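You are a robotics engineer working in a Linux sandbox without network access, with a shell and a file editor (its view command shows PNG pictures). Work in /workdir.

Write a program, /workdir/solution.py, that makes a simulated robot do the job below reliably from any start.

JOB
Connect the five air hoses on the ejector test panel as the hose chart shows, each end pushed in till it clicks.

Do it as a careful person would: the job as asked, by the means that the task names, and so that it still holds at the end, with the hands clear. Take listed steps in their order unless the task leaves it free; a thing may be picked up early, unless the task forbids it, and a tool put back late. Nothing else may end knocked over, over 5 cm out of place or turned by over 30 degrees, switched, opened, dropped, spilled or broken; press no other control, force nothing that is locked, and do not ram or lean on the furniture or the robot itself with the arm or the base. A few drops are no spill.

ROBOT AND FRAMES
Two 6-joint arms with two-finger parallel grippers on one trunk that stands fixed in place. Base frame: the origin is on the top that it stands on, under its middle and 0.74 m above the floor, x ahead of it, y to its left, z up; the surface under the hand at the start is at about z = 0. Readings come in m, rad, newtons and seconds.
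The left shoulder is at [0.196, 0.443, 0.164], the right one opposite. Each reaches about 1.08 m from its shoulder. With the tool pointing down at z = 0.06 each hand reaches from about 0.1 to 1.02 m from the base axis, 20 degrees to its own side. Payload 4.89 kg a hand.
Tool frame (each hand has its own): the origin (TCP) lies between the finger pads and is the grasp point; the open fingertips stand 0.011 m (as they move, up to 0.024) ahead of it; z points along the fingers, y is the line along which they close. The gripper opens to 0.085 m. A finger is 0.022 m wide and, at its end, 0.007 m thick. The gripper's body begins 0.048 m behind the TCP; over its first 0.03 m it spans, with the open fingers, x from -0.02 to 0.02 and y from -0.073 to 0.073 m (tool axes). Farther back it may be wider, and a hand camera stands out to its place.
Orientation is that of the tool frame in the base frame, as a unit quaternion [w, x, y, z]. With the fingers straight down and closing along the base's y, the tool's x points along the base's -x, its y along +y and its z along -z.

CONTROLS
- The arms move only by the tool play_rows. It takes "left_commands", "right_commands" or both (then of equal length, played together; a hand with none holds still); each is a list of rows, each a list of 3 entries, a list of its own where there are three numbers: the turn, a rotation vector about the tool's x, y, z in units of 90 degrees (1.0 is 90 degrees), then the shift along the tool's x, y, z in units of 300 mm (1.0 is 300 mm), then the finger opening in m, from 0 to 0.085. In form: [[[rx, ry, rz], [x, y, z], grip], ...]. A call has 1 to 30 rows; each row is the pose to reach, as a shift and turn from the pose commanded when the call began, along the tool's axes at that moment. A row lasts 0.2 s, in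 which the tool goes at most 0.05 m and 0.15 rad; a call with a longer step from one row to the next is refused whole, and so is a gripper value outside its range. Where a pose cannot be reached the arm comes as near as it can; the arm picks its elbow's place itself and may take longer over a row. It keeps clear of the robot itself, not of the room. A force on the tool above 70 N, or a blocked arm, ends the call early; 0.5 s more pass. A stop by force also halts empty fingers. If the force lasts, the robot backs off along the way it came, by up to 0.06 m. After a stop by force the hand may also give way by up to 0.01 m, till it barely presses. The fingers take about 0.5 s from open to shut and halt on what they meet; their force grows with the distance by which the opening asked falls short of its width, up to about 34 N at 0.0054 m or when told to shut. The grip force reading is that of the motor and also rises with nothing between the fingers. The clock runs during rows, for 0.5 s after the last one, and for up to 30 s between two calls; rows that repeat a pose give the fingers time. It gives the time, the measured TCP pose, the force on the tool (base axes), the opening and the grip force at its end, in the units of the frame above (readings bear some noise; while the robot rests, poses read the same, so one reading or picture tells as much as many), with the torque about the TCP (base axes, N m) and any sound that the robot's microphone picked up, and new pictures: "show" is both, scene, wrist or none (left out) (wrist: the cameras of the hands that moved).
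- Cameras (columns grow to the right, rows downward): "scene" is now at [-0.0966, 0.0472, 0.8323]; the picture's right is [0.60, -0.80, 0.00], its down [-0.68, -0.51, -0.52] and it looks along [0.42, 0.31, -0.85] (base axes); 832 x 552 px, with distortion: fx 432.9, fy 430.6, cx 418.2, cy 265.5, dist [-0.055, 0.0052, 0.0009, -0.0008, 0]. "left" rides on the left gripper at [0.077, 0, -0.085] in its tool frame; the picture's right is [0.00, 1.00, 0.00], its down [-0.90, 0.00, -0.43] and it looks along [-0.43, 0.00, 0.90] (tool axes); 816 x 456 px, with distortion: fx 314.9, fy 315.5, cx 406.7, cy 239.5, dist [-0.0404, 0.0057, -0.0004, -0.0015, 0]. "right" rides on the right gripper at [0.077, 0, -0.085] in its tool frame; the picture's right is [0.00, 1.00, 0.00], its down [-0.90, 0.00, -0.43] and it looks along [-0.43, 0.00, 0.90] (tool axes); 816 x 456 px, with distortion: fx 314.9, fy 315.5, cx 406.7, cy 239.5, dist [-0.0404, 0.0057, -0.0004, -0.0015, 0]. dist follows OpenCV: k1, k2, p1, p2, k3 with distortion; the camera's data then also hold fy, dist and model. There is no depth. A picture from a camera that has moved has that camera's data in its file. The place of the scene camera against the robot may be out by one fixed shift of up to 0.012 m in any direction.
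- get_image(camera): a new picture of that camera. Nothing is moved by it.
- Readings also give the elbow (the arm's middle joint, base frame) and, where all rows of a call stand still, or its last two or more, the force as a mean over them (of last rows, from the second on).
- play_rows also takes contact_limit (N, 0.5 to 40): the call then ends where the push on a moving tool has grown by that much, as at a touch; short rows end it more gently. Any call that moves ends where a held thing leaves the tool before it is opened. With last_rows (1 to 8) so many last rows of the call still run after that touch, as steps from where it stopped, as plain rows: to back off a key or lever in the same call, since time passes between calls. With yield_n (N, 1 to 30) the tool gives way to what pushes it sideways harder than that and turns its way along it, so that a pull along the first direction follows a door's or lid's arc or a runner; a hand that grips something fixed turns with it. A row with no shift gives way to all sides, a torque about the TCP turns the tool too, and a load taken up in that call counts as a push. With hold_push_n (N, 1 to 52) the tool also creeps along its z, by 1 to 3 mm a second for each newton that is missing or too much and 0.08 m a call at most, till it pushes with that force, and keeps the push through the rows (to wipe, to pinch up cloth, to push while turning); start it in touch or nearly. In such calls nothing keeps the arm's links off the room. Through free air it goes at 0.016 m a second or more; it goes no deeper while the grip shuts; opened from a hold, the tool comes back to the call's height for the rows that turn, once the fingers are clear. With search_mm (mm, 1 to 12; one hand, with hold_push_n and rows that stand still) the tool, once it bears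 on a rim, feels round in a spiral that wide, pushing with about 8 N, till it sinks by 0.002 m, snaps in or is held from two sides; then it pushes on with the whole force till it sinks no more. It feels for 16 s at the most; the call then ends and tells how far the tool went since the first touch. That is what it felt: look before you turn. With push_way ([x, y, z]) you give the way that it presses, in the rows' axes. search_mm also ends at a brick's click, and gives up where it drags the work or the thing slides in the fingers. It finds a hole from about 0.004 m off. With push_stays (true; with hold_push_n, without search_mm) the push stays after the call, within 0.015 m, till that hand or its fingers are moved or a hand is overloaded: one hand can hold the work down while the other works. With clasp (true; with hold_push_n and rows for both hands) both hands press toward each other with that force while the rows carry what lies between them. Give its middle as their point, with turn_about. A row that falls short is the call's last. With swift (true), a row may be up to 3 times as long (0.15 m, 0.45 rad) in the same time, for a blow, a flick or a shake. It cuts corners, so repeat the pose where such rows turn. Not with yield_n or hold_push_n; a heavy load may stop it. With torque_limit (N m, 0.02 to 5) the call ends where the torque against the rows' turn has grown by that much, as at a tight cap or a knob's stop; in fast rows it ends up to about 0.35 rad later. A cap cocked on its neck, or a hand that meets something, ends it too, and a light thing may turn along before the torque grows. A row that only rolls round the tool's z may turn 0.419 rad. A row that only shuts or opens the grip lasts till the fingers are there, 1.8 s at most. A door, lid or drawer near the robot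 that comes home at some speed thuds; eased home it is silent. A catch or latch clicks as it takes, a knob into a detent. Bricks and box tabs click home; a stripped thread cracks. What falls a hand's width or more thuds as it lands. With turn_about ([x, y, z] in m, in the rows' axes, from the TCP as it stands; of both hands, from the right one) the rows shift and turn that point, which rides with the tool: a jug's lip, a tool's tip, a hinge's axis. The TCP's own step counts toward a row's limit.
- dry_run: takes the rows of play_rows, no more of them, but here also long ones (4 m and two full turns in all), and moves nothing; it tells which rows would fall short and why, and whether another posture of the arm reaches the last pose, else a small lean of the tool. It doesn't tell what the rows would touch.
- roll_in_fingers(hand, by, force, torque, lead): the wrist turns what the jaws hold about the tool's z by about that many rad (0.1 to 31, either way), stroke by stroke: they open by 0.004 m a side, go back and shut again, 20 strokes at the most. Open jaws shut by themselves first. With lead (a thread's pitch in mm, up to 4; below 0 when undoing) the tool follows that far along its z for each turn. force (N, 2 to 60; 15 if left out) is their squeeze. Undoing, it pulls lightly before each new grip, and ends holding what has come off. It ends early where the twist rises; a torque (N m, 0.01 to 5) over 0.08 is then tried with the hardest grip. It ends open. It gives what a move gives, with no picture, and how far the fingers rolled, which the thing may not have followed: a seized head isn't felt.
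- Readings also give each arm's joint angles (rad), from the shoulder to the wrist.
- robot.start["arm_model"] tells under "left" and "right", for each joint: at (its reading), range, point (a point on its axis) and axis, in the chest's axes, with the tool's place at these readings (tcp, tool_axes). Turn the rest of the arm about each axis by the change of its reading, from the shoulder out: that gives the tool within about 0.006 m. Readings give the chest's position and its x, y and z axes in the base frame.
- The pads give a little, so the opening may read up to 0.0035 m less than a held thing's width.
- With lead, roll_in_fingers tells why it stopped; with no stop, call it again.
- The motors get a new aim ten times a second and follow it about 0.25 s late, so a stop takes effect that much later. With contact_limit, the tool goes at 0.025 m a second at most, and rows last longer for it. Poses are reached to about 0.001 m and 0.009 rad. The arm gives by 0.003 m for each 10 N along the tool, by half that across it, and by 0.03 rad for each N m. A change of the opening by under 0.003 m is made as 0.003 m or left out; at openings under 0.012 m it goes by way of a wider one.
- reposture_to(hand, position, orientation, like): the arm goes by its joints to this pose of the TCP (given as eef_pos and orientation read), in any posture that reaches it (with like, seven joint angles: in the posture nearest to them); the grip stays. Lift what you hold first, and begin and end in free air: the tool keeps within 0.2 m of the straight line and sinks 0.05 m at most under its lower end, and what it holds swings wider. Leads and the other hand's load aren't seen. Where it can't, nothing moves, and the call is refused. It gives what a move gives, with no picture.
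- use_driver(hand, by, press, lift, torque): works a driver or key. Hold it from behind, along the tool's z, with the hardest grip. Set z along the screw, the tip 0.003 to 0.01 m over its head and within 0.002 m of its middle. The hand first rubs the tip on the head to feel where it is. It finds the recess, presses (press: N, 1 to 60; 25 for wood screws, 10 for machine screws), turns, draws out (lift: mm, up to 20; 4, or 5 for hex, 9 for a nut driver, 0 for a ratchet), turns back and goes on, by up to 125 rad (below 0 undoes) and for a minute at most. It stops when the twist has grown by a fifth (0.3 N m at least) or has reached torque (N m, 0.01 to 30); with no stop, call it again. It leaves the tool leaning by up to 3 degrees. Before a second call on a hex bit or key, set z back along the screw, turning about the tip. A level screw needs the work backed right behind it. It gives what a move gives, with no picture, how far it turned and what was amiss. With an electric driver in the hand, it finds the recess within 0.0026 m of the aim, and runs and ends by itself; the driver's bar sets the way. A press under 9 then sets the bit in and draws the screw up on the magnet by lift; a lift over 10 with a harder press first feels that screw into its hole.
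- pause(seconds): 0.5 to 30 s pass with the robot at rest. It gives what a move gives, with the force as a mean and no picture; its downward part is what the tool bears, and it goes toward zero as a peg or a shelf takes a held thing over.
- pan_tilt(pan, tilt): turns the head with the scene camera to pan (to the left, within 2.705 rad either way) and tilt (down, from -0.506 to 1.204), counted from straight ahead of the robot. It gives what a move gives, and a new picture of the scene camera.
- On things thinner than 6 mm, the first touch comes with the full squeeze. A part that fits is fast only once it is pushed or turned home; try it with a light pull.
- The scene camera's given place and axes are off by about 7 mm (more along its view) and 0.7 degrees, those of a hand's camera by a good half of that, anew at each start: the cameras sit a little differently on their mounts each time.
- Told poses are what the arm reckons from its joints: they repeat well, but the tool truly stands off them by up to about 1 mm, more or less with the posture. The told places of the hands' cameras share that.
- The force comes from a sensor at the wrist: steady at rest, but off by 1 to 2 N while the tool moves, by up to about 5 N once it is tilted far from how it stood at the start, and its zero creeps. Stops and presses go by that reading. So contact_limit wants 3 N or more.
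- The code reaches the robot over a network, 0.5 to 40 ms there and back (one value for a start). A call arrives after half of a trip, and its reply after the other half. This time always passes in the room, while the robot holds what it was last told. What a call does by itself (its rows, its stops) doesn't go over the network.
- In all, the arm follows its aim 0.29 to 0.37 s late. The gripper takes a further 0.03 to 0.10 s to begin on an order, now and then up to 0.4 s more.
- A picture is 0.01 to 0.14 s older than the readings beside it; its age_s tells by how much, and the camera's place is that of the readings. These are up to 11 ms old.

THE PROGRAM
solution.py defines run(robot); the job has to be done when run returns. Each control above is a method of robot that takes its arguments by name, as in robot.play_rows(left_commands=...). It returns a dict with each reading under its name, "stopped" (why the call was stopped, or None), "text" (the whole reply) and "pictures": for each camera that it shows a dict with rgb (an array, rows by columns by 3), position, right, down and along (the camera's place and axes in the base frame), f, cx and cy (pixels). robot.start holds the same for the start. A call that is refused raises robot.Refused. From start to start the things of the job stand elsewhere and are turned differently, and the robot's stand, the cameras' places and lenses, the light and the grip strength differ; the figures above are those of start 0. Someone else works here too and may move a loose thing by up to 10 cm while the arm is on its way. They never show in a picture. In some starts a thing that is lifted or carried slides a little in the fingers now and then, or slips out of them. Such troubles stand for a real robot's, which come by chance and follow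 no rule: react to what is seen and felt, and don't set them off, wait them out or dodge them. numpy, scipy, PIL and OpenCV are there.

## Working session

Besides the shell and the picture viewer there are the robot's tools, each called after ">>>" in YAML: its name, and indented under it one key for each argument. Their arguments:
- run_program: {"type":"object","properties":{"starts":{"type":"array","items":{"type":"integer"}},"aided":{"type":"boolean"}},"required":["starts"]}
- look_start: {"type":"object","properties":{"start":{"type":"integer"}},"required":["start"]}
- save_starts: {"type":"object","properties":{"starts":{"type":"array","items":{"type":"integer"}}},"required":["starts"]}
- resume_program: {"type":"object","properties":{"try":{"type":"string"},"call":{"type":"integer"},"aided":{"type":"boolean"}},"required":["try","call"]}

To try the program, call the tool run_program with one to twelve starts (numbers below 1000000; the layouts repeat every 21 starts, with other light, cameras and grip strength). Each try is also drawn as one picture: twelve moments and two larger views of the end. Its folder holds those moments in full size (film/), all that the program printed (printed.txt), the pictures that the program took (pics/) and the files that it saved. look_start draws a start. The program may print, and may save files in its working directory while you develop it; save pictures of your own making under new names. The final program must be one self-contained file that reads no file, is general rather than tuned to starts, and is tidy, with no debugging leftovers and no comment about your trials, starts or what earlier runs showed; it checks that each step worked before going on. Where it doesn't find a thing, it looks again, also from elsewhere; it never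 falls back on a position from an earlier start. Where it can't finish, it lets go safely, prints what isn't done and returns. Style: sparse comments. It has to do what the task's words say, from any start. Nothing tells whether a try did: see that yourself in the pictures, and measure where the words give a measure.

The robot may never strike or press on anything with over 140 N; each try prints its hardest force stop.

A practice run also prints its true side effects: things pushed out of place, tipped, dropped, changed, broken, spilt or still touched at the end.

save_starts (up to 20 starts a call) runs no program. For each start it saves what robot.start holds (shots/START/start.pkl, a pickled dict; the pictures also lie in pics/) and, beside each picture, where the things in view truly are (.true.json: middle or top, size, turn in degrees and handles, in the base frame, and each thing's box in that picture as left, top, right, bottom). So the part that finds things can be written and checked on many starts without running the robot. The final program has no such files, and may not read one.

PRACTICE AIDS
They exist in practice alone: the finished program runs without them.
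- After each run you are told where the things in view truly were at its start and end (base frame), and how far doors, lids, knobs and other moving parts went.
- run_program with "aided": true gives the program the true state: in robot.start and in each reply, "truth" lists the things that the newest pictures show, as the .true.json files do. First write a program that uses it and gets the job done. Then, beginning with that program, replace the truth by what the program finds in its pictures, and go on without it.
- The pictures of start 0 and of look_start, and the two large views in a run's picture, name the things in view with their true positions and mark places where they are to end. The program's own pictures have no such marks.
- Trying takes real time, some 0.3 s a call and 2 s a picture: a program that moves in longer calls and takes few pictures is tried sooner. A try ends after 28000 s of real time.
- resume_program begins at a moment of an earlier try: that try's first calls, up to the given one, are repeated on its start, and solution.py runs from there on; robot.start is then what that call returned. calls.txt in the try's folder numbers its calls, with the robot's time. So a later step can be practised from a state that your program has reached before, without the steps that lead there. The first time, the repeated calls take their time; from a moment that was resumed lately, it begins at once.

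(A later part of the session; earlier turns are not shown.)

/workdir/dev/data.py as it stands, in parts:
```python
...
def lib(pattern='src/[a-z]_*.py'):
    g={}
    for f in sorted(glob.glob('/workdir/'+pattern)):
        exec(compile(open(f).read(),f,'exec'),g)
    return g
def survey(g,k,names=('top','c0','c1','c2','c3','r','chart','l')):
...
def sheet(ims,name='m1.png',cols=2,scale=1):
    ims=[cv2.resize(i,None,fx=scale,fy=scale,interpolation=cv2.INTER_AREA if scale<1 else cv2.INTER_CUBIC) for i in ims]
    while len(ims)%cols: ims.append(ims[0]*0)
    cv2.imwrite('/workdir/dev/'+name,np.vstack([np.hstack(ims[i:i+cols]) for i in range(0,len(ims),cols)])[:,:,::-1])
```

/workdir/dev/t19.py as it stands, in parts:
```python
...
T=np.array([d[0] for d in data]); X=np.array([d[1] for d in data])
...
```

```bash
cd /workdir && cat src/f_job.py
```

```text
# ---------------------------------------------------------------- the job

WIRING = (("yellow", ("2B", "RIGHT BACK")), ("yellow", ("1B", "LEFT BACK")),
          ("blue", ("2A", "RIGHT OUT")), ("blue", ("1A", "LEFT OUT")), ("black", ("P", "AIR")))
LOOKOUTS = ((0.3, 0.41, 0.36), (0.3, 0.3, 0.4), (0.26, 0.5, 0.4))
CALIBRATION = (((-0.02, 0.17, 0.28), (-0.02, 0.06, 0), (0.7, -0.7, 0)), ((0.09, 0, 0.24), (-0.05, 0, 0.05), (0, -1, 0)),
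               ((-0.04, 0, 0.22), (-0.04, 0, 0), (1, 0.3, 0)), ((-0.02, -0.17, 0.28), (-0.02, -0.06, 0), (0.3, 1, 0)))
RIGHT_REST = np.array([0.5, -0.3, 0.32])
HIGH, CARRY = 0.21, 0.33
TURNING_PLACE = (0.1, -0.08, CARRY)
PECKS = sorted(itertools.product(np.arange(-3, 4) * 0.0018, np.arange(-1, 2) * 0.0018),
               key=lambda at: np.hypot(at[0], 2.2 * at[1]))[:15]


class Setback(Exception):
    pass


def spread(x0, x1, y0, y1, z=0.01):
    return np.array([(x, y, z) for x in np.linspace(x0, x1, 5) for y in np.linspace(y0, y1, 4)])


def spots_on(end):
    return end.centre + np.outer([TIP, FRONT, MIDDLE, REAR, FERRULE - 0.01], end.axis)


def sight_port(views, guess):
    """Where the pictures put a port's mouth."""
    A, b = np.eye(3), guess.copy()
    for view in views:
        pixel = find_bore(view, guess, 0.003)
        log('   bore', pixel, view.project(guess))  #dev
        if pixel is not None:
            ray = view.rays(pixel)[0]
            weight = 12 * (np.eye(3) - np.outer(ray, ray))
            A, b = A + weight, b + weight @ view.eye
    return np.linalg.solve(A, b)


def measure_flop(view, end):
    """The azimuth toward which the hose of an upright end hangs; None if that is out of sight."""
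    best = (1.0, None)
    for ray, depth in blobs(view, end.colour):
        points = view.eye + np.outer(np.linspace(0.7, 1.4, 71) * depth / (ray @ view.R[:, 2]), ray) - end.centre
        off = np.sqrt(((norm(points[:, :2]) - 0.165) / 0.05) ** 2 + ((points[:, 2] + 0.04) / 0.07) ** 2
                      + np.linspace(-0.75, 1, 71) ** 2)
        if off.min() < best[0]:
            best = (off.min(), azimuth(points[off.argmin()]))
            log('   flop blob', points[off.argmin()], off.min())  #dev
    return best[1]


class Job:
    def __init__(self, robot):
        self.robot = robot
        self.arm = Arm(robot, Room(np.array(LOOKOUTS[0]) * [1, 1, 0] + [0.07, 0, 0]))
        self.standoff, self.hold = None, None
        self.shunned = collections.defaultdict(list)

    @property
    def room(self):
        return self.arm.room

    def tour(self, poses, floor):
        return [self.arm.look() for p, R in poses if self.arm.travel(p, R, floor, hold=2)]

    def survey(self, points, distance=0.33, count=3):
        self.rise(HIGH)
        return self.tour(viewpoints(self.room, points, distance, count, self.arm.joints, HIGH, 0.7), HIGH)

    def rise(self, height, **options):
        """Goes up along the freest straight line."""
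        p, R = self.arm.aim
        if p[2] > height - 0.005:
            return True
        slants = np.vstack([0 * UP, circle(0.25, 8), circle(0.6, 8)])
        points = p + (UP + slants)[:, None] * np.linspace(0, height - p[2], 25)[:, None]
        q = inverse(points, np.broadcast_to(R, points.shape[:2] + (3, 3)))
        spare = self.room.clearance(q, self.arm.width)
        free = np.logical_and.accumulate(spare >= np.clip(spare[:, :1], -0.02, 0) - 0.001, 1).sum(1)
        brush = self.room.brushing(q, self.arm.width).mean(1)
        k = (free / 25 - 60 * brush - 0.15 * norm(slants)).argmax()
        log('   rise', k, free[k], brush[k])  #dev
        return self.arm.move(points[k, free[k] - 1] if free[k] else points[0, 6], step=0.02, **options)

    def prepare(self):
        start = self.robot.start
        w, x, y, z = start["right_orientation"]
        shift = Rotation.from_quat([x, y, z, w]).inv().apply(RIGHT_REST - start["right_eef_pos"])
        self.robot.play_rows(right_commands=[[[0, 0, 0], (shift * t / 0.3).tolist(), 0.085]
                                             for t in np.linspace(0, 1, int(norm(shift) / 0.04) + 2)[1:]])
        for eye in np.array(LOOKOUTS):
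            views = self.tour([camera_pose(eye, eye * [1, 1, 0], [1, 0, 0])], 0.2)
            room = find_panel(views[0]) if views else None
            if room:
                self.arm.room = room
                views += self.tour([camera_pose(room.place(eye), room.place(at), away)
                                    for eye, at, away in CALIBRATION], 0.15)
                fitted = calibrate(views, room)
                if fitted:
                    self.arm.mount, self.arm.room = fitted
                    log('ROOM', self.arm.mount, self.room.origin, self.room.yaw)  #dev
                    self.arm.play([], grip=LOOSE)
                    return
        raise Setback("the panel was not found")

    def loose_ends(self, views, colour):
        plugs = [plugged_end(self.room, port, colour).centre for port in self.room.plugged]
        ends = [self.settled(end) for end in find_ends(views, colour, self.room)
                if all(norm(end.centre - plug) > 0.012 for plug in plugs)]
        for end in ends: log('  found', end.centre, end.axis, versus(end))  #dev
        return ends

    def settled(self, end):
        """Puts an end that seems to lie on the table exactly on it."""
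        table = self.room.origin[2] + SLEEVE_R
        if abs(end.centre[2] - table) > 0.0018 or abs(end.axis[2]) > 0.05:
            return end
        return End(end.colour, np.r_[end.centre[:2], table], unit(end.axis * [1, 1, 0]))

    def clutter(self, lying, end):
        """The points of hoses on the table, but for those of this end."""
        ray = end.centre + np.outer([TIP, -0.05], end.axis)
        return lying[to_segment(lying, *ray) > 0.0095]

    def refine(self, end, grip=None):
        """Measures an end from close by, in postures like that of the grip."""
        near = inverse(grip.p, grip.R) if grip else self.arm.joints
        poses = viewpoints(self.room, spots_on(end), 0.19, 4, near, end.centre[2] + 0.05, 0.4, end.axis)
        views = []
        for p, R in poses:
            views += self.tour([(p, R)], min(p[2], HIGH))
            if len(views) < 2:
                continue
            for guess in itertools.chain([end], (near for near in find_ends(views, end.colour, self.room)
                                                 if norm(near.centre - end.centre) < 0.015)):
                fitted, shares = fit_end(views, fit_end(views, guess)[0])
                log('  refine', fitted.centre, fitted.axis, shares, versus(fitted))  #dev
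                if sorted(shares)[-2] > 0.7:
                    return self.settled(fitted), [view for view, share in zip(views, shares) if share > 0.5]
        raise Setback(f"the {end.colour} end is not where it was seen")

    def take(self, end, grip, views):
        """Closes the fingers on an end; gives that end and the grip as they turned out."""
        arm = self.arm
        log('  grip', grip.cost, grip.p, 'lean', grip.hold.lean, 'depth', grip.depth, 'skew', grip.skew, 'roll', grip.roll, 'back', grip.back)  #dev
        above = grip.p + STANDOFF * grip.back
        if not arm.travel(above, grip.R, min(above[2], 0.1), grip=grip.opening, hold=2):
            raise Setback(f"no way leads to the {end.colour} end")
        fitted, shares = fit_end(views + [arm.look()], end)
        log('  standoff', fitted.centre, fitted.axis, shares, versus(fitted))  #dev
        if shares[-1] < 0.3 or norm(fitted.centre - end.centre) > 0.004:
            raise Setback(f"the {end.colour} end has moved")
        end = self.settled(fitted)
        p, R, _ = grip_pose(end, grip.roll, grip.hold.lean, grip.depth, grip.skew)
        self.standoff = arm.aim
        arm.move(p + 0.6 * STANDOFF * grip.back, R, step=0.01)
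        if arm.move(p, R, step=0.004, hold=2, contact_limit=5):
            arm.settle(p, R)
        elif norm(arm.pose[0] - p) < 0.003:
            arm.move(arm.pose[0] + 0.0007 * grip.back, R, hold=1)
        else:
            raise Setback(f"the fingers met something on their way to the {end.colour} end")
        p, R = arm.pose
        arm.play([], grip=0, hold=3)
        arm.trail.clear()
        log('  closed', arm.width, arm.reply['left_gripper_force'], arm.force, arm.pose[0] - p)  #dev
        if not 0.0113 < arm.width < 0.0142:
            raise Setback(f"the fingers did not close on the {end.colour} sleeve")
        axis = R.T @ end.axis
        hold = Hold(None, np.arctan2(axis[0], axis[2]))
        middle = R.T @ (end.centre + MIDDLE * end.axis - p) * [1, 0, 1]
        self.hold = hold._replace(centre=middle - MIDDLE * held_axis(hold))
        log('  hold', self.hold)  #dev
        arm.look(); log('   held', versus(self.held(end.colour)))  #dev
        return end, grip._replace(p=p, R=R, hold=self.hold)

    def held(self, colour):
        p, R = self.arm.pose
        return End(colour, p + R @ self.hold.centre, R @ held_axis(self.hold))

    def check_grip(self):
        if not 0.0113 < self.arm.width < 0.0142:
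            raise Setback("the end slipped out of the fingers")

    def first_end(self, colour, pairs):
        arm, room = self.arm, self.room
        side = np.sign(sum(PORTS[port][1] for port in pairs[0]))
        for region in (spread(-0.24, 0.24, 0.16 * side, 0.38 * side), spread(-0.24, 0.24, -0.16 * side, -0.38 * side),
                       spread(-0.24, 0.16, -0.18, 0.18)):
            views = self.survey(room.place(region))
            lying = lying_hoses(views, room)

            def ways(end):
                return grips(room, end, [self.clutter(lying, end), *room.hoses.values()])

            options = [(found[0], end) for end in self.loose_ends(views, colour) if (found := ways(end))]
            if options:
                break
        else:
            raise Setback(f"no {colour} hose was found within reach")
        grip, end = min(options, key=lambda option: option[0].cost + 3 * sum(
            norm(option[1].centre - place) < 0.02 for place in self.shunned[colour]))
        self.shunned[colour].append(end.centre)
        end, views = self.refine(end, grip)
        found = ways(end)
        if not found:
            raise Setback(f"the {colour} end is out of reach")
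        end, grip = self.take(end, found[0], views)
        arm.move(grip.p + 0.02 * UP, step=0.02)
        if not self.rise(CARRY, contact_limit=6):
            raise Setback(f"the {colour} hose caught on something")
        self.check_grip()
        landings = {a: landing_costs(room, colour, a, b) for pair in pairs for a, b in (pair, pair[::-1])}
        port, way, out = self.present(colour, landings)
        views = []
        for height in (0.1, 0.018):
            arm.move(*upright(self.hold, room.port(port) + height * UP, way), step=0.015, hold=2)
            self.check_grip()
            views.append(arm.look())
        log('   held', versus(self.held(colour)), true_flop(self, colour, way))  #dev
        self.seat(port, colour, way, views)
        room.hoses[port] = hanging_hose(plugged_end(room, port, colour), out)
        self.let_go(way)

    def carry_high(self, tip, way=None):
        """Brings the held end upright over tip; with no way given, by the least motion."""
        arm = self.arm
        if way is None:
            q = inverse(*upright(self.hold, tip, AZIMUTHS))
            free = self.room.clearance(q, 0.014) > 0.005
            way = AZIMUTHS[np.where(free, np.abs(q - arm.joints) @ JOINT_WEIGHTS, np.inf).argmin()]
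        arrived = arm.travel(*upright(self.hold, tip, way), CARRY - 0.04, speed=0.7, hold=4)
        self.check_grip()
        return way if arrived else None

    def present(self, colour, landings):
        """Holds a first end over the port, and in the way, from which its hose falls best."""
        spot, flop, choice = self.room.place(TURNING_PLACE), 0.0, None
        way = self.carry_high(spot)
        for tries_left in (3, 2, 1, 0):
            if way is None:
                break
            out = measure_flop(self.arm.look(), self.held(colour))
            flop = flop if out is None else wrap(out - way - np.pi)
            costs = first_costs(self.room, colour, landings, self.hold, flop)
            if not costs:
                break
            best = min(costs, key=costs.get)
            log('  flop', out, np.degrees(flop), true_flop(self, colour, way), versus(self.held(colour)), 'now', choice, costs.get(choice), 'best', best, costs[best])  #dev
            if choice and (costs[choice] < costs[best] + 0.6 or not tries_left):
                return choice[0], way, way + np.pi + flop
            if choice:
                self.carry_high(spot)
            choice = best
            self.carry_high(spot, AZIMUTHS[choice[1]])
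            way = self.carry_high(self.room.port(choice[0]) * [1, 1, 0] + (CARRY - 0.04) * UP, AZIMUTHS[choice[1]])
        raise Setback(f"no port for the {colour} hose can be reached")

    def follow_hose(self, root, port):
        """Looks at the hose in a port from more and more sides; gives its line, its other end and the views."""
        ring = root.centre * [1, 1, 0] + circle(0.17, 12) + 0.03 * UP
        views, expected = [], self.room.hoses[port]
        for points, distance in ((np.vstack([expected[::6], expected[-1] + circle(0.04, 6) - 0.03 * UP]), 0.3),
                                 (ring, 0.4), (ring[:7], 0.33), (ring[6:], 0.33)):
            views = views[-3:] + self.survey(points, distance)
            if len(views) < 3:
                continue
            own, end, share = trace(views, root, self.room)
            log('  traced', share, end.centre, end.axis, versus(end))  #dev
            if share > 0.9 and (judge(views, end) > 0.3).sum() >= 2:
                fitted, shares = fit_end(views, fit_end(views, end)[0])
                log('  fitted', shares, versus(fitted))  #dev
                return own, fitted if sorted(shares)[-2] > 0.65 else end, views
        raise Setback(f"the hose in {port} could not be followed to its other end")

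    def second_end(self, colour, first, port):
        arm, room = self.arm, self.room
        root = plugged_end(room, first, colour)
        own, end, views = self.follow_hose(root, first)
        room.hoses[first] = own
        lying = lying_hoses(views, room)
        carries = {lean: Carry(room, first, port, lean) for lean in LEANS}

        def planned(end):
            hoses = [self.clutter(lying, end), own[norm(own - end.centre) > 0.05], *carries[LEANS[0]].hoses]
            plan = plan_second(room, end, carries, hoses, self.shunned[port])
            log('  plan second', plan and plan[0], 'out', np.degrees(azimuth(end.centre - root.centre)), norm((end.centre - root.centre)[:2]))  #dev
            return plan or (None, None, None)

        end, views = self.refine(end, planned(end)[1])
        _, grip, path = planned(end)
        if grip is None:
            raise Setback(f"the free end of the hose in {first} cannot be brought to {port}")
        self.shunned[port].append(grip.roll)
        self.take(end, grip, views)
        if not arm.follow(path, contact_limit=7):
            raise Setback(f"the {colour} hose caught on something")
        way = azimuth(path[-1][1][:, 0])
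        views = []
        for height in (0.05, 0.018):
            arm.move(*upright(self.hold, room.port(port) + height * UP, way), step=0.01, hold=2)
            self.check_grip()
            views.append(arm.look())
        log('   held', versus(self.held(colour)))  #dev
        self.seat(port, colour, way, views)
        room.hoses[first] = arch(root, plugged_end(room, port, colour), 60)
        self.let_go(way)
        own, end, _ = self.follow_hose(root, first)
        log('  arc', np.abs(own[::6] - arch(root, plugged_end(room, port, colour), 73)[::6]).max(0), 1000 * (end.centre - plugged_end(room, port, colour).centre))  #dev
        room.hoses[first] = own

    def clicked(self):
        return any("snap" in sound for sound in self.arm.sounds)

    def push(self, floor):
        """Steps the held end down, giving way sideways; False if it bears on the rim."""
        arm = self.arm
        zero, force, touch, inside = arm.force, np.zeros(3), None, False
        while force[2] < 28 and arm.pose[0][2] > floor and not self.clicked():
            step = 0.001 if inside else 0.0013
            arm.play([(arm.aim[0] + 0.00017 * force * [1, 1, 0] - step * UP, arm.aim[1])], hold=2, loaded=True)
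            force, z = arm.force - zero, arm.pose[0][2]
            log('     push', 1000 * (self.held('x').centre + TIP * self.held('x').axis - self.mouth), force, arm.sounds)  #dev
            self.check_grip()
            if touch is None and force[2] > 2.5:
                touch = (z, force[2])
            elif touch and not inside and force[2] > max(8.5, touch[1] + 4):
                inside = touch[0] - z > 0.00012 * (force[2] - touch[1])
                if not inside:
                    return False
        return True

    def push_by_shoulder(self, mouth):
        """Takes the hose just behind the sleeve, which gives a firmer push than friction."""
        arm, hold = self.arm, self.hold
        p, R = arm.pose
        edge = (FINGERTIP - hold.centre[2]) / np.cos(hold.lean) + 0.0048 * np.tan(hold.lean)
        height = mouth[2] - 0.004 + TIP - (R @ hold.centre)[2] + edge - REAR + 0.001
        arm.play([(p, R)], hold=1, loaded=True)
        arm.play([], grip=0.022, hold=1)
        arm.move(np.r_[p[:2], height], step=0.01, hold=1)
        arm.play([], grip=0, hold=3)
        zero, force = arm.force, np.zeros(3)
        while force[2] < 34 and arm.pose[0][2] > height - 0.012 and not self.clicked():
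            arm.play([(arm.aim[0] - 0.0015 * UP, R)], hold=2, loaded=True)
            force = arm.force - zero
            log('     shoulder', 1000 * (arm.pose[0] - np.r_[p[:2], height]), force, arm.width, arm.sounds)  #dev
        middle = arm.aim[0]
        for shift in circle(0.0025, 6):
            if not self.clicked():
                arm.play([(middle + shift, R)], hold=2, loaded=True)
                log('     wiggle', 1000 * (arm.pose[0] - np.r_[p[:2], height]), arm.force - zero, arm.width, arm.sounds)  #dev

    def seat(self, port, colour, way, views):
        arm = self.arm
        mouth = sight_port(views, self.room.port(port))
        self.mouth = mouth; log('  seat', port, 'way', np.degrees(way), 'mouth-port', 1000 * (mouth - self.room.port(port)))  #dev
        p, R = upright(self.hold, mouth, way)
        arm.sounds.clear()
        trail = list(arm.trail)
        for ahead, aside in PECKS:
            over = p + ahead * heading(way) + aside * R[:, 1] + 0.0025 * UP
            log('    peck', ahead, aside)  #dev
            arm.move(over, R, step=0.006, hold=2)
            arm.settle(over, R)
            if self.push(p[2] - HOME_DEPTH - 0.002):
                break
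            arm.move(arm.pose[0] + 0.003 * UP, R, loaded=True)
        else:
            arm.trail = trail
            raise Setback(f"the {colour} end did not find the bore of {port}")
        if not self.clicked():
            self.push_by_shoulder(mouth)
        if not self.clicked():
            arm.trail = trail
            raise Setback(f"the {colour} end did not click into {port}")
        self.room.plugged[port] = colour
        print(f"{colour} hose clicked into {port}")

    def let_go(self, way):
        arm = self.arm
        p, R = arm.pose
        arm.play([(p, R)], hold=1, loaded=True)
        arm.play([], grip=LOOSE - 0.002, hold=2)
        arm.move(p + 0.03 * heading(way) + 0.012 * UP, step=0.01)
        self.standoff = None
        self.rise(HIGH)

    def recover(self):
        """Takes what the hand holds back to where it came from, and lets go."""
        arm = self.arm
        if arm.grip == 0:
            if arm.width < 0.003 or not arm.follow(arm.trail[::-1], contact_limit=8):
                self.standoff = None if arm.trail else self.standoff
            arm.aim = arm.pose
            arm.play([], grip=LOOSE + 0.006, hold=3)
        if self.standoff:
            arm.follow([self.standoff], contact_limit=8)
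        self.standoff = None
        self.rise(HIGH)
        arm.play([], grip=LOOSE)

    def work(self):
        for _ in range(40):
            todo = [(colour, pair) for colour, pair in WIRING if not set(pair) <= set(self.room.plugged)]
            if not todo:
                return
            colour, pair = min(todo, key=lambda hose: not set(hose[1]) & set(self.room.plugged))
            first, second = sorted(pair, key=lambda port: port not in self.room.plugged)
            log('STEP', colour, first, second, first in self.room.plugged)  #dev
            try:
                if first in self.room.plugged:
                    self.second_end(colour, first, second)
                else:
                    self.first_end(colour, [pair for other, pair in todo if other == colour])
            except Setback as setback:
                print(setback)
                log('SETBACK', setback); DEV['setbacks'] = DEV.get('setbacks', 0) + 1  #dev
                if DEV['setbacks'] > 3: return  #dev
                self.recover()


def run(robot):
    job = Job(robot)
    job.prepare()
    job.work()
    log('DONE', len(job.room.plugged), 'setbacks', DEV.get('setbacks', 0))  #dev
```

```bash
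cd /workdir && cat dev/t19.py && cat dev/t18.py && cat dev/sum.sh dev/v.py dev/resume.py dev/held.py
```

```text
from t17 import *
np.set_printoptions(precision=2,suppress=True,linewidth=200)
import pickle
def edges(view, hold, colour, k_sat, blur):
    p, R = view.pose
    axis = held_axis(hold); side = np.cross([0, 1.0, 0], axis)
    metal = np.sqrt(view.gray + 5) if colour=='black' else np.sqrt(view.rgb.min(2) + 5.0) * blur - k_sat * view.stain(colour) / np.sqrt(view.gray + 20)
    metal = cv2.GaussianBlur(metal, (0, 0), 0.6)
    shifts = np.arange(-0.008, 0.00801, 0.0001)
    marks, steps = [], []
    for s, r, half, sign in ((FRONT - 0.0003, SLEEVE_R - 0.0003, 0.0015, 1), (REAR, 0.0043, 0.0035, -1), (FERRULE, 0.0041, 0.0025, 1)):
        mark = hold.centre + s * axis + r * side
        pts = mark + shifts[:, None, None] * axis + np.outer(np.linspace(-half, half, 9), [0, 1, 0])
        prof = sample(metal, view.project(p + pts @ R.T), 0.0).mean(1)
        marks.append(mark); steps.append(np.maximum(sign * np.gradient(prof), 0))
    total = np.prod([ndimage.maximum_filter1d(s, 15) for s in steps], 0)
    k = int(np.flatnonzero(total > 0.98 * total.max()).mean())
    out = []
    for s in steps:
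        w = s * (np.abs(np.arange(len(s)) - k) < 13); w = np.maximum(w - 0.6 * w.max(), 0)
        out.append(w @ shifts / w.sum())
    eye = R.T @ (view.eye - p)
    normals = np.array([np.cross([0, 1.0, 0], unit(m + o * axis - eye)) for m, o in zip(marks, out)])
    A = np.c_[normals @ axis, normals @ side]; b = (normals @ axis) * out
    return np.array(out), np.linalg.lstsq(A[[0,2]], b[[0,2]], rcond=None)[0], total.max() ** (1 / 3)
data=[]
for run,colour,ps in cases(['016','017']):
    for n in (ps[1]-1,ps[1]):
        v=load(g,run,n); p,R=v.pose; h=Hold(*v.hold); axis=held_axis(h); side=np.cross([0,1.,0],axis)
        c=p+R@h.centre; t=[t for t in v.truth if t['name'].startswith(colour) and norm(t['centre']-c)<0.015]
        if not t: continue
        d=R.T@(t[0]['centre']-c)
        res=[]
        for ks,bl in ((0,1),(0.5,1),(1,1),(1,0)):
            out,x,q=edges(v,h,colour,ks,bl); res.append([*1000*x,1000*(out[1]-out[2]),q])
        data.append(([('yellow','blue','black').index(colour),1000*d@axis,1000*d@side,t[0].get('tilt',0)],res))
T=np.array([d[0] for d in data]); X=np.array([d[1] for d in data])
for k in range(4):
    for c in range(3):
        m=(T[:,0]==c)&(T[:,3]<4); e=X[m,k,:2]-T[m,1:3]
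        print(k,c,m.sum(),'err mean',e.mean(0),'std',e.std(0),'max',np.abs(e-e.mean(0)).max(0),'raw side std',X[m,k,1].std().round(2),'rear',X[m,k,2].mean().round(2),X[m,k,2].std().round(2),'q',X[m,k,3].min().round(2))
from t17 import *
np.set_printoptions(precision=2,suppress=True,linewidth=200)
def edges(view, hold):
    p, R = view.pose
    axis = held_axis(hold); side = np.cross([0, 1.0, 0], axis)
    white = cv2.GaussianBlur(view.rgb.min(2).astype(np.float32), (0, 0), 0.8)
    shifts = np.arange(-0.008, 0.00801, 0.0001)
    marks, steps = [], []
    for s, r, half, sign in ((FRONT - 0.0003, SLEEVE_R - 0.0003, 0.0015, 1), (REAR, 0.0043, 0.0035, -1), (FERRULE, 0.0041, 0.0025, 1)):
        mark = hold.centre + s * axis + r * side
        pts = mark + shifts[:, None, None] * axis + np.outer(np.linspace(-half, half, 9), [0, 1, 0])
        prof = np.sqrt(sample(white, view.project(p + pts @ R.T), 0.0) + 5).mean(1)
        marks.append(mark); steps.append(np.maximum(sign * np.gradient(prof), 0))
    total = np.prod([ndimage.maximum_filter1d(s, 15) for s in steps], 0)
    k = int(np.flatnonzero(total > 0.98 * total.max()).mean())
    out = []
    for s in steps:
        w = s * (np.abs(np.arange(len(s)) - k) < 13); w = np.maximum(w - 0.6 * w.max(), 0)
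        out.append(w @ shifts / w.sum())
    eye = R.T @ (view.eye - p)
    normals = np.array([np.cross([0, 1.0, 0], unit(m + o * axis - eye)) for m, o in zip(marks, out)])
    A = np.c_[normals @ axis, normals @ side]; b = (normals @ axis) * out
    return np.array(out), np.linalg.lstsq(A[[0,2]], b[[0,2]], rcond=None)[0], np.linalg.lstsq(A[[0,1]], b[[0,1]], rcond=None)[0], total.max() ** (1 / 3)
rows=[]
for run,colour,ps in cases(['016','017']):
    for n in (ps[1]-1,ps[1]):
        v=load(g,run,n); p,R=v.pose; h=Hold(*v.hold); axis=held_axis(h); side=np.cross([0,1.,0],axis)
        out,x,x2,q=edges(v,h)
        c=p+R@h.centre; t=[t for t in v.truth if t['name'].startswith(colour) and norm(t['centre']-c)<0.015]
        if not t: continue
        d=R.T@(t[0]['centre']-c)
        rows.append([h.lean,'ybk'.index(colour[0] if colour!='black' else 'k'),*1000*out,*1000*x,*1000*x2,q,1000*d@axis,1000*d@side,t[0].get('tilt',0),int(run[2])*100+int(run[9:]),n])
rows=np.array(rows); np.save('/tmp/rows.npy',rows)
ok=(rows[:,12]<3)&(np.hypot(rows[:,10],rows[:,11])<2)
for lean in LEANS:
    m=ok&(abs(rows[:,0]-lean)<0.05); print(lean,m.sum(),'mean',rows[m,2:12].mean(0),'\n     std',rows[m,2:12].std(0))
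for c in range(3):
    m=ok&(abs(rows[:,0]-0.61)<0.05)&(rows[:,1]==c); print('col',c,m.sum(),'mean',rows[m,2:12].mean(0),'\n     std',rows[m,2:12].std(0))
print(rows[~ok]); print(rows[:,9].min())
#!/bin/bash
# summary of runs
for d in /workdir/runs/$1*; do echo "== $d"; grep -E "SETBACK|DONE|Error|!!|shoulder|wiggle|peck" $d/log.txt | grep -v "None (heard: snap)" | grep -v "peck 0.0000 0.0000" | cut -c1-${2:-200} | head -${3:-30}; done
from data import *
g=lib('src/[a-e]_*.py')
run=sys.argv[1]; ims=[]
for n in sys.argv[2:]:
    v=load(g,run,int(n)); im=v.rgb.copy(); cv2.putText(im,n,(5,20),0,0.7,(255,0,255),2); ims.append(im)
sheet(ims,cols=2 if len(ims)<7 else 3,scale=1 if len(ims)<7 else 0.7)
# usage: resume.py RUN VIEW snippet.py   -> solution.py with the job's state restored
import sys,glob,pickle,base64,subprocess
run,n,snip=sys.argv[1:4]
d=pickle.load(open(glob.glob(f'/workdir/runs/{run}*/v_{int(n):03d}.pkl')[0],'rb'))
st={k:d.get(k) for k in ('mount','origin','yaw','plugged','hoses','hold','limit')}
subprocess.run(['/workdir/dev/build.sh'])
open('/workdir/solution.py','a').write(f'''
import base64
STATE = pickle.loads(base64.b64decode("{base64.b64encode(pickle.dumps(st)).decode()}"))
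def run(robot):
    job = Job(robot); arm = job.arm
    arm.room = room = Room(STATE['origin'], STATE['yaw']); arm.mount = STATE['mount']
    room.plugged, room.hoses = STATE['plugged'], STATE['hoses']
    if STATE['limit'] is not None: room.swing_limit = STATE['limit']
    if STATE['hold']: job.hold = Hold(*STATE['hold'])
    arm.grip = 0 if arm.width < 0.015 else LOOSE
'''+''.join('    '+l for l in open(snip)))
import glob,re,sys,numpy as np
for d in sorted(sum([glob.glob(f'/workdir/runs/{r}*') for r in sys.argv[1:]],[])):
    seq=[]; n=0
    def flush():
        if seq and max(max(np.linalg.norm(e[0])/2.3,abs(e[1])/3.5) for e in seq)>1: print(d[-11:],step,grip,' | '.join(f'p{p} {e} t{t:.0f}' for e,t,p in seq))
    for l in open(d+'/log.txt'):
        if 'STEP' in l: flush(); seq=[]; step=l.split('STEP')[1].strip(); n+=1
        m=re.search(r'lean (\S+) depth (\S+) skew (\S+)',l)
        if m: grip=[round(float(x),3) for x in m.groups()]
        if ' held err' in l or ' flop ' in l and 'err' in l:
            m=re.search(r'p(\d+)\].*err \[(.*?)\].*tilt (\S+)/(\d+)',l)
            seq.append((np.array(m[2].split(),float),float(m[4])-float(m[3]),m[1]))
    flush(); print(d[-11:],n)
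```

View /workdir/start0/pics/000_scene.png

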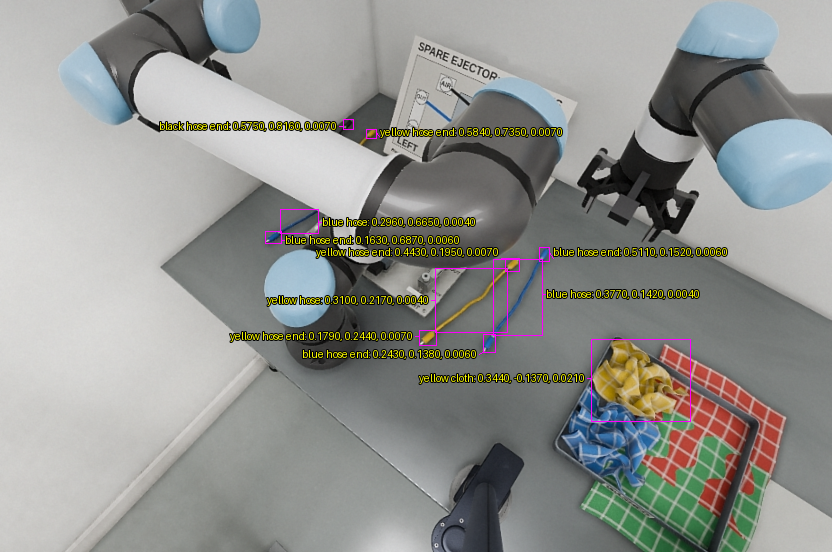

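```bash
cd /workdir && ls runs | head -80 && ls runs/017_start7 | head -20 && cat dev/data.py dev/t17.py dev/t16.py
```

```text
003_start0
004_start0
005_start0
006_start0
007_start0
008_start0
009_start0
010_start0
010_start1
010_start2
011_start10
011_start11
011_start3
011_start4
011_start5
011_start6
011_start7
011_start8
011_start9
012_start12
012_start13
012_start14
012_start15
012_start16
012_start17
012_start18
012_start19
012_start20
013_start0
014_start0
014_start1
014_start2
014_start3
015_start0
015_start1
015_start2
015_start3
016_start0
016_start1
016_start2
016_start3
017_start15
017_start20
017_start4
017_start5
017_start6
017_start7
017_start8
017_start9
018_start20
019_start20
020_start4
calls.txt
film
film.png
log.txt
pics
printed.txt
solution.py
v_001.pkl
v_002.pkl
v_003.pkl
v_004.pkl
v_005.pkl
v_006.pkl
v_007.pkl
v_008.pkl
v_009.pkl
v_010.pkl
v_011.pkl
v_012.pkl
v_013.pkl
import pickle, glob, re, numpy as np, sys, os
sys.path.insert(0,'/workdir')
def lib(pattern='src/[a-z]_*.py'):
    g={}
    for f in sorted(glob.glob('/workdir/'+pattern)):
        exec(compile(open(f).read(),f,'exec'),g)
    return g
def survey(g,k,names=('top','c0','c1','c2','c3','r','chart','l')):
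    d=glob.glob(f'/workdir/runs/01[012]_start{k}')[0]
    txt=open(d+'/printed.txt').read()
    nums=[float(x) for x in re.findall(r'-?\d+\.?\d*(?:e[-+]\d+)?',[l for l in txt.split('\n') if l.startswith('RESULT')][0])]
    mount=np.array(nums[:6]); room=g['Room'](nums[6:9],nums[9])
    views={}; truth={}
    for n in names:
        pic,pose,w,t=pickle.load(open(f'{d}/v_{n}.pkl','rb'))
        views[n]=g['View'](pic,mount,pose,w)
        for e in t or []:
            if e['name'].endswith('hose end'): truth[tuple(np.round(e['centre'],2))]=e
    return views,room,list(truth.values())
import cv2
def load(g,run,n):
    d=pickle.load(open(glob.glob(f'/workdir/runs/{run}*/v_{n:03d}.pkl')[0],'rb'))
    pic=d['pic']; pic['rgb']=cv2.imdecode(pic['rgb'],1)
    v=g['View'](pic,d['mount'],d['pose'],d['width'])
    room=g['Room'](d['origin'],d['yaw']); room.plugged=d['plugged']; room.hoses=d['hoses']
    v.truth=[t for t in d['truth'] or [] if t['name'].endswith('hose end')]; v.room=room; v.hold=d['hold']; v.joints=d['joints']
    return v
def sheet(ims,name='m1.png',cols=2,scale=1):
    ims=[cv2.resize(i,None,fx=scale,fy=scale,interpolation=cv2.INTER_AREA if scale<1 else cv2.INTER_CUBIC) for i in ims]
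    while len(ims)%cols: ims.append(ims[0]*0)
    cv2.imwrite('/workdir/dev/'+name,np.vstack([np.hstack(ims[i:i+cols]) for i in range(0,len(ims),cols)])[:,:,::-1])
from data import *
g=lib('src/[a-e]_*.py'); globals().update(g)
ims=[]
def cases(runs):
    for d in sorted(sum([glob.glob(f'/workdir/runs/{r}*') for r in runs],[])):
        for blk in open(d+'/log.txt').read().split('STEP')[1:]:
            colour=blk.split()[0]
            ps=[int(m) for m in re.findall(r'p(\d+)\] +held err',blk)]
            if len(ps)==2: yield d.split('/')[-1],colour,ps
if __name__=='__main__':
  cs=list(cases(['016','017'])); rng=np.random.default_rng(1)
  pick=[c for c in cs if c[1]=='black'][::2][:10]+[cs[i] for i in rng.permutation(len(cs)) if cs[i][1]!='black'][:10]
  for run,colour,ps in pick:
    for n in (ps[1]-1,):
        v=load(g,run,n); p,R=v.pose; h=Hold(*v.hold)
        c=v.project(p+R@(h.centre-0.006*held_axis(h))).round().astype(int)
        ims.append(v.rgb[c[1]-75:c[1]+75,c[0]-26:c[0]+26])
  sheet(ims,cols=10,scale=3)
from data import *
g=lib('src/[a-e]_*.py'); globals().update(g)
np.set_printoptions(precision=1,suppress=True,linewidth=250)
hold=Hold(grip_pose(End('y',np.zeros(3),np.array([1.,0,0])),UP,0.61,0.0057,0.0)[2],0.61)
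W={'LY':('yellow',('1B','LEFT BACK')),'RY':('yellow',('2B','RIGHT BACK')),'LB':('blue',('1A','LEFT OUT')),'RB':('blue',('2A','RIGHT OUT')),'K':('black',('P','AIR'))}
P=[[0.37,0.403,0],[0.37,0.353,0],[0.37,0.453,0],[0.32,0.453,0]]
for P in [P[int(k)] for k in sys.argv[1]]:
 for order in sys.argv[2:]:
  room=Room(P); print(P,order)
  for key in order.split(','):
    colour,pair=W[key]
    arc=arch(plugged_end(room,pair[0],colour),plugged_end(room,pair[1],colour),60)
    room=room.with_hose(arc)
    L={a:landing_costs(room,colour,a,b) for a,b in (pair,pair[::-1])}
    out=[]
    for f in range(-90,91,20):
        c=first_costs(room,colour,L,hold,np.radians(f)); b=min(c,key=c.get) if c else None
        out.append('%4.1f/%s/%4d'%(c[b],b[0][:1]+b[0][-1:],np.degrees(AZIMUTHS[b[1]])) if b else '   -   ')
    print('%2s'%key,'%4d'%np.degrees(-room.swing_limit),' '.join(out))
    room.plugged[pair[0]]=room.plugged[pair[1]]=colour; room.hoses[pair[0]]=arc
```

```bash
cd /workdir/dev && export OMP_NUM_THREADS=1 && cat >> t19.py <<'EOF'
np.save('/tmp/T.npy',T); np.save('/tmp/X.npy',X)
e=X[:,1,:2]-T[:,1:3]
for i in range(0,len(T)):
    if np.abs(e[i]-[0.45,0.5]).max()>1.5 or np.abs(T[i,1:3]).max()>2 or T[i,3]>4: print(i,T[i],X[i,1],X[i,0])
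EOF
time python t19.py; ./sum.sh 016 160 8; ./sum.sh 017 160 12
```

```text
0 0 80 err mean [0.43 0.1 ] std [0.45 0.83] max [1.01 2.15] raw side std 1.03 rear 0.89 0.19 q 0.28
0 1 72 err mean [0.46 0.52] std [1.11 2.24] max [ 4.9  10.14] raw side std 2.26 rear 0.52 0.63 q 0.17
0 2 35 err mean [0.5 0.8] std [0.52 0.64] max [1.1  1.41] raw side std 0.75 rear 0.46 0.17 q 0.23
1 0 80 err mean [0.42 0.35] std [0.45 0.79] max [1.04 2.12] raw side std 0.94 rear 0.7 0.16 q 0.41
1 1 72 err mean [0.47 0.52] std [1.1  2.22] max [4.88 9.97] raw side std 2.24 rear 0.45 0.61 q 0.26
1 2 35 err mean [0.5 0.8] std [0.52 0.64] max [1.1  1.41] raw side std 0.75 rear 0.46 0.17 q 0.23
2 0 80 err mean [0.42 0.47] std [0.45 0.81] max [1.03 2.29] raw side std 0.93 rear 0.57 0.15 q 0.54
2 1 72 err mean [0.56 0.32] std [1.13 2.38] max [4.78 9.64] raw side std 2.35 rear 0.36 0.63 q 0.34
2 2 35 err mean [0.5 0.8] std [0.52 0.64] max [1.1  1.41] raw side std 0.75 rear 0.46 0.17 q 0.23
3 0 80 err mean [0.63 0.33] std [0.57 1.07] max [1.17 2.97] raw side std 1.1 rear 0.18 0.21 q 0.3
3 1 72 err mean [0.56 0.33] std [0.63 1.55] max [3.4 7.2] raw side std 1.42 rear 0.23 0.34 q 0.15
3 2 35 err mean [0.5 0.8] std [0.52 0.64] max [1.1  1.41] raw side std 0.75 rear 0.46 0.17 q 0.23
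9 [ 1.   -0.56 -1.19  1.  ] [0.23 0.97 0.58 0.53] [0.17 1.12 0.69 0.33]
25 [0.   0.87 0.49 1.  ] [ 1.04 -0.61  0.44  0.8 ] [ 1.07 -0.89  0.71  0.54]
37 [ 2.   -0.12 -0.62  1.  ] [0.58 1.59 0.51 0.38] [0.58 1.59 0.51 0.38]
54 [ 1.   -0.2  -1.15  1.  ] [ 4.03 -7.98 -1.98  0.36] [ 4.05 -8.05 -1.98  0.24]
55 [ 1.   -1.1  -1.05  1.  ] [ 4.25 -7.79 -1.96  0.37] [ 4.26 -7.83 -1.95  0.24]
59 [ 2.   -1.67 -0.58  2.  ] [-1.31  1.48  0.52  0.42] [-1.31  1.48  0.52  0.42]
60 [ 0.   -0.35  0.74  4.  ] [ 0.88 -0.63  0.61  0.62] [ 0.87 -0.57  0.79  0.39]
61 [ 0.   -0.65  0.57  4.  ] [ 0.88 -0.67  0.54  0.62] [ 0.86 -0.75  0.65  0.4 ]
66 [ 0.  -0.6  0.1  0. ] [ 0.52 -1.42  0.6   0.62] [ 0.55 -1.76  0.75  0.4 ]
67 [ 0.  -0.9  0.3  0. ] [ 0.37 -0.95  0.58  0.62] [ 0.38 -1.22  0.71  0.4 ]
70 [ 1.   -1.25 -0.55  2.  ] [-0.72  1.85  0.7   0.62] [-0.72  1.91  0.72  0.44]
71 [ 1.   -1.15 -0.63  2.  ] [-0.81  2.28  0.73  0.58] [-0.8   2.25  0.74  0.42]
98 [ 1.   -0.76 -0.97  1.  ] [-0.84  1.24  0.74  0.59] [-0.8   0.98  0.84  0.39]
99 [ 1.   -0.46 -0.9   1.  ] [-0.93  1.31  0.67  0.55] [-0.91  1.13  0.74  0.38]
101 [ 1.   -0.58  0.34  1.  ] [0.5  2.42 0.57 0.65] [0.5  2.28 0.61 0.41]
112 [ 0.   -0.65  1.22  6.  ] [-0.6  -1.73  0.33  0.71] [-0.62 -1.86  0.43  0.44]
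113 [ 0.   -1.55  1.35  6.  ] [-0.89 -1.74  0.33  0.7 ] [-0.98 -2.27  0.44  0.43]
117 [ 1.   -1.12  0.89  6.  ] [-0.38  0.84  0.33  0.67] [-0.35  0.78  0.47  0.4 ]
118 [ 1.   -0.37  0.08  2.  ] [0.35 2.2  0.41 0.78] [0.38 2.16 0.4  0.52]
144 [ 1.   -1.31  0.83  0.  ] [-1.97  3.24  1.14  0.35] [-2.    3.25  1.18  0.26]
145 [ 1.   -1.    0.33  0.  ] [ 3.11 -7.11 -1.81  0.37] [ 3.15 -7.27 -1.79  0.25]
152 [0.   0.91 2.7  2.  ] [1.47 1.92 0.67 0.5 ] [1.57 1.34 0.76 0.34]
153 [0.   0.92 3.57 2.  ] [1.27 2.15 0.61 0.49] [1.38 1.52 0.68 0.34]
154 [0.   3.86 3.84 3.  ] [4.81 3.48 0.66 0.5 ] [4.71 3.54 0.91 0.29]
155 [0.   4.75 3.92 3.  ] [4.92 3.63 0.66 0.49] [4.75 3.96 0.97 0.3 ]
159 [ 0.   -0.84 -0.93  1.  ] [-0.61  1.18  0.84  0.53] [-0.55  0.86  1.    0.36]
160 [ 0.   -0.29 -0.48  1.  ] [-0.7   1.99  0.97  0.61] [-0.61  1.52  1.2   0.4 ]
161 [ 0.   -0.85 -0.27  1.  ] [-0.6   1.74  0.96  0.61] [-0.53  1.39  1.19  0.42]
166 [ 1.   -0.98 -1.31  2.  ] [-1.22  1.86  0.72  0.52] [-1.18  1.68  0.75  0.37]
167 [ 1.   -0.98 -0.23  2.  ] [-1.22  2.66  0.78  0.55] [-1.16  2.52  0.78  0.39]
170 [ 1.   -0.44  0.58  1.  ] [-1.91  4.26  1.55  0.26] [-2.07  4.58  1.7   0.17]
171 [1.   0.06 1.48 1.  ] [ 3.78 -7.97 -1.78  0.28] [ 3.87 -8.14 -1.8   0.18]
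177 [0.   0.41 0.85 6.  ] [ 0.53 -0.33  0.54  0.65] [ 0.47 -0.54  0.71  0.39]
== /workdir/runs/016_start0
[75 145s p23] SETBACK the yellow end is not where it was seen
[534 926s p133] DONE 10 setbacks 1
== /workdir/runs/016_start1
[76 142s p23] SETBACK the yellow end is not where it was seen
[565 1008s p141] DONE 10 setbacks 1
== /workdir/runs/016_start2
[237 432s p61]       !! stopped in row 8 (left hand): the force on the tool changed by as much as was asked; the commanded pose now lies on the row's line, as f
[516 907s p127] DONE 10 setbacks 0
== /workdir/runs/016_start3
[76 150s p23] SETBACK the yellow end is not where it was seen
[203 383s p56]       !! stopped in row 8 (left hand): the force on the tool changed by as much as was asked; the commanded pose now lies on the row's line, as f
[544 959s p134] DONE 10 setbacks 1
== /workdir/runs/017_start15
[65 130s p19]       !! None (the left upper arm leant on something, up to 8 N) [0.2444 0.6284 0.1283]
[67 132s p20]       !! None (the left upper arm leant on something, up to 7 N) [0.2836 0.6257 0.1287]
[71 138s p22]       !! None (the left upper arm leant on something, up to 13 N) [0.2365 0.6768 0.05  ]
[72 138s p23] SETBACK the yellow end has moved
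[73 141s p23]       !! None (the left upper arm leant on something, up to 14 N, heard: pop) [0.3325 0.6766 0.21  ]
[99 186s p35] SETBACK the hose in 1B could not be followed to its other end
[125 236s p47] SETBACK the hose in 1B could not be followed to its other end
[151 285s p59] SETBACK the hose in 1B could not be followed to its other end
[151 285s p59] DONE 1 setbacks 4
== /workdir/runs/017_start20
[170 319s p42]       !! None (the left upper arm leant on something, up to 20 N, heard: pop) [0.1622 0.6705 0.2427]
[190 362s p47]       !! stopped in row 7 (left hand): the force on the tool changed by as much as was asked; the commanded pose now lies on the row's line, as f
[190 362s p47] SETBACK the yellow hose caught on something
[219 421s p59] SETBACK the free end of the hose in LEFT BACK cannot be brought to 1B
[235 456s p65] SETBACK the free end of the hose in LEFT BACK cannot be brought to 1B
[249 481s p71] SETBACK the free end of the hose in LEFT BACK cannot be brought to 1B
[249 481s p71] DONE 3 setbacks 4
== /workdir/runs/017_start4
[26 50s p11]       !! stopped in row 8 (left hand): the force on the tool changed by as much as was asked; the commanded pose now lies on the row's line, as far
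[531 979s p128] DONE 10 setbacks 0
== /workdir/runs/017_start5
[259 472s p66]     peck -0.0018 0.0000
[286 505s p66]      shoulder [-0.2     0.4    -0.5396] [0.04 1.   1.95] 0.0053 ()
[287 506s p66]      shoulder [-0.2     0.4    -1.5396] [0.32 1.51 5.44] 0.0053 ()
[288 508s p66]      shoulder [ 0.4     0.5    -2.3396] [-0.11  1.79  9.24] 0.0053 ()
[289 509s p66]      shoulder [ 0.9     0.4    -2.5396] [-0.37  2.28 11.19] 0.0053 ()
[290 510s p66]      shoulder [ 0.7     0.6    -3.3396] [ 0.56  2.17 16.38] 0.0053 ()
[291 511s p66]      shoulder [ 2.1     0.3    -3.6396] [-0.22  2.8  19.86] 0.0053 ()
[292 512s p66]      shoulder [ 2.2     0.3    -3.7396] [-0.06  2.87 21.47] 0.0053 ()
[293 514s p66]      shoulder [ 2.6     0.     -4.7396] [-0.08  2.41 26.08] 0.0055 ()
[294 515s p66]      shoulder [ 2.      0.1    -5.4396] [ 0.96  2.71 29.4 ] 0.0055 ()
[295 516s p66]      shoulder [ 2.7     0.4    -6.1396] [ 0.38  2.21 33.34] 0.0055 ()
[296 517s p66]      shoulder [ 2.7     0.1    -6.6396] [ 1.06  2.73 36.6 ] 0.0055 ()
== /workdir/runs/017_start6
[544 990s p132] DONE 10 setbacks 0
== /workdir/runs/017_start7
[164 330s p44]     peck -0.0018 0.0000
[191 368s p44]      shoulder [-4.1     0.8    -8.1341] [ 0.15 -0.17 -0.01] 0.0023 ()
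[192 369s p44]      shoulder [-4.      1.1    -9.0341] [-0.07 -0.06  0.03] 0.0023 ()
[193 370s p44]      shoulder [ -4.3      0.6    -11.4341] [-0.36  0.03  0.25] 0.0023 ()
[194 372s p44]      shoulder [ -4.1      0.7    -12.3341] [-0.23  0.06  0.11] 0.0023 ()
[195 373s p44]      wiggle [ -1.3      0.5    -12.3341] [-0.13 -0.1   0.32] 0.0023 ()
[196 374s p44]      wiggle [ -2.3      3.2    -12.5341] [-0.04 -0.43  0.37] 0.0023 ()
[197 375s p44]      wiggle [ -5.       2.7    -12.5341] [ 0.02 -0.14  0.43] 0.0023 ()
[198 377s p44]      wiggle [ -6.6      1.     -12.5341] [-0.47  0.03  0.11] 0.0023 ()
[199 378s p44]      wiggle [ -4.8     -1.3    -12.4341] [-0.25  0.05  0.  ] 0.0023 ()
[200 379s p44]      wiggle [ -2.7     -1.4    -12.7341] [-0.07  0.11  0.04] 0.0023 ()
[200 379s p44] SETBACK the yellow end did not click into 2B
== /workdir/runs/017_start8
[516 927s p126] DONE 10 setbacks 0
== /workdir/runs/017_start9
[179 342s p48] SETBACK the yellow end has moved
[399 739s p104] SETBACK the blue end has moved
[531 1000s p136]       !! stopped in row 7 (left hand): the force on the tool changed by as much as was asked; the commanded pose now lies on the row's line, as
[531 1000s p136] SETBACK the fingers met something on their way to the black end
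[587 1092s p148] DONE 10 setbacks 3
real	0m18.458s
user	0m16.468s
sys	0m1.254s
```

```bash
cd /workdir/dev && export OMP_NUM_THREADS=1 && cat > t20.py <<'EOF'
from data import *
g=lib('src/[a-e]_*.py'); globals().update(g)
ims=[]
for k in (0,5,15,13):
    views,room,_=survey(g,k,('chart',))
    ims.append(views['chart'].rgb)
    print(k,views['chart'].eye-room.origin, views['chart'].R[:,2])
sheet(ims,cols=2)
EOF
python t20.py; grep -n chart survey.py; python - <<'EOF'
import json,glob
for f in sorted(glob.glob('/workdir/start0/pics/*.json'))[:6]: print(f)
EOF
```

```text
0 [0.00414482 0.00161867 0.32654511] [ 0.72606291  0.00133053 -0.68762699]
5 [-7.71714788e-04 -2.99672628e-04  3.28526600e-01] [ 0.72386449  0.00799465 -0.68989585]
15 [-0.00046896 -0.00079641  0.32898801] [ 0.71936309  0.00875864 -0.69457903]
13 [0.00323293 0.00520577 0.33108586] [ 0.72687654  0.00106786 -0.68676732]
23:    for n, eye, at, away in [('r', (0.0, -0.28, 0.33), (0.0, -0.28, 0), (0, 1, 0)), ('chart', (0.0, 0, 0.33), (0.24, 0, 0.1), (1, 0, 0.5)), ('l', (0.0, 0.24, 0.33), (0.0, 0.28, 0), (0, -1, 0))]:
/workdir/start0/pics/000_left.json
/workdir/start0/pics/000_right.json
/workdir/start0/pics/000_scene.json
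```

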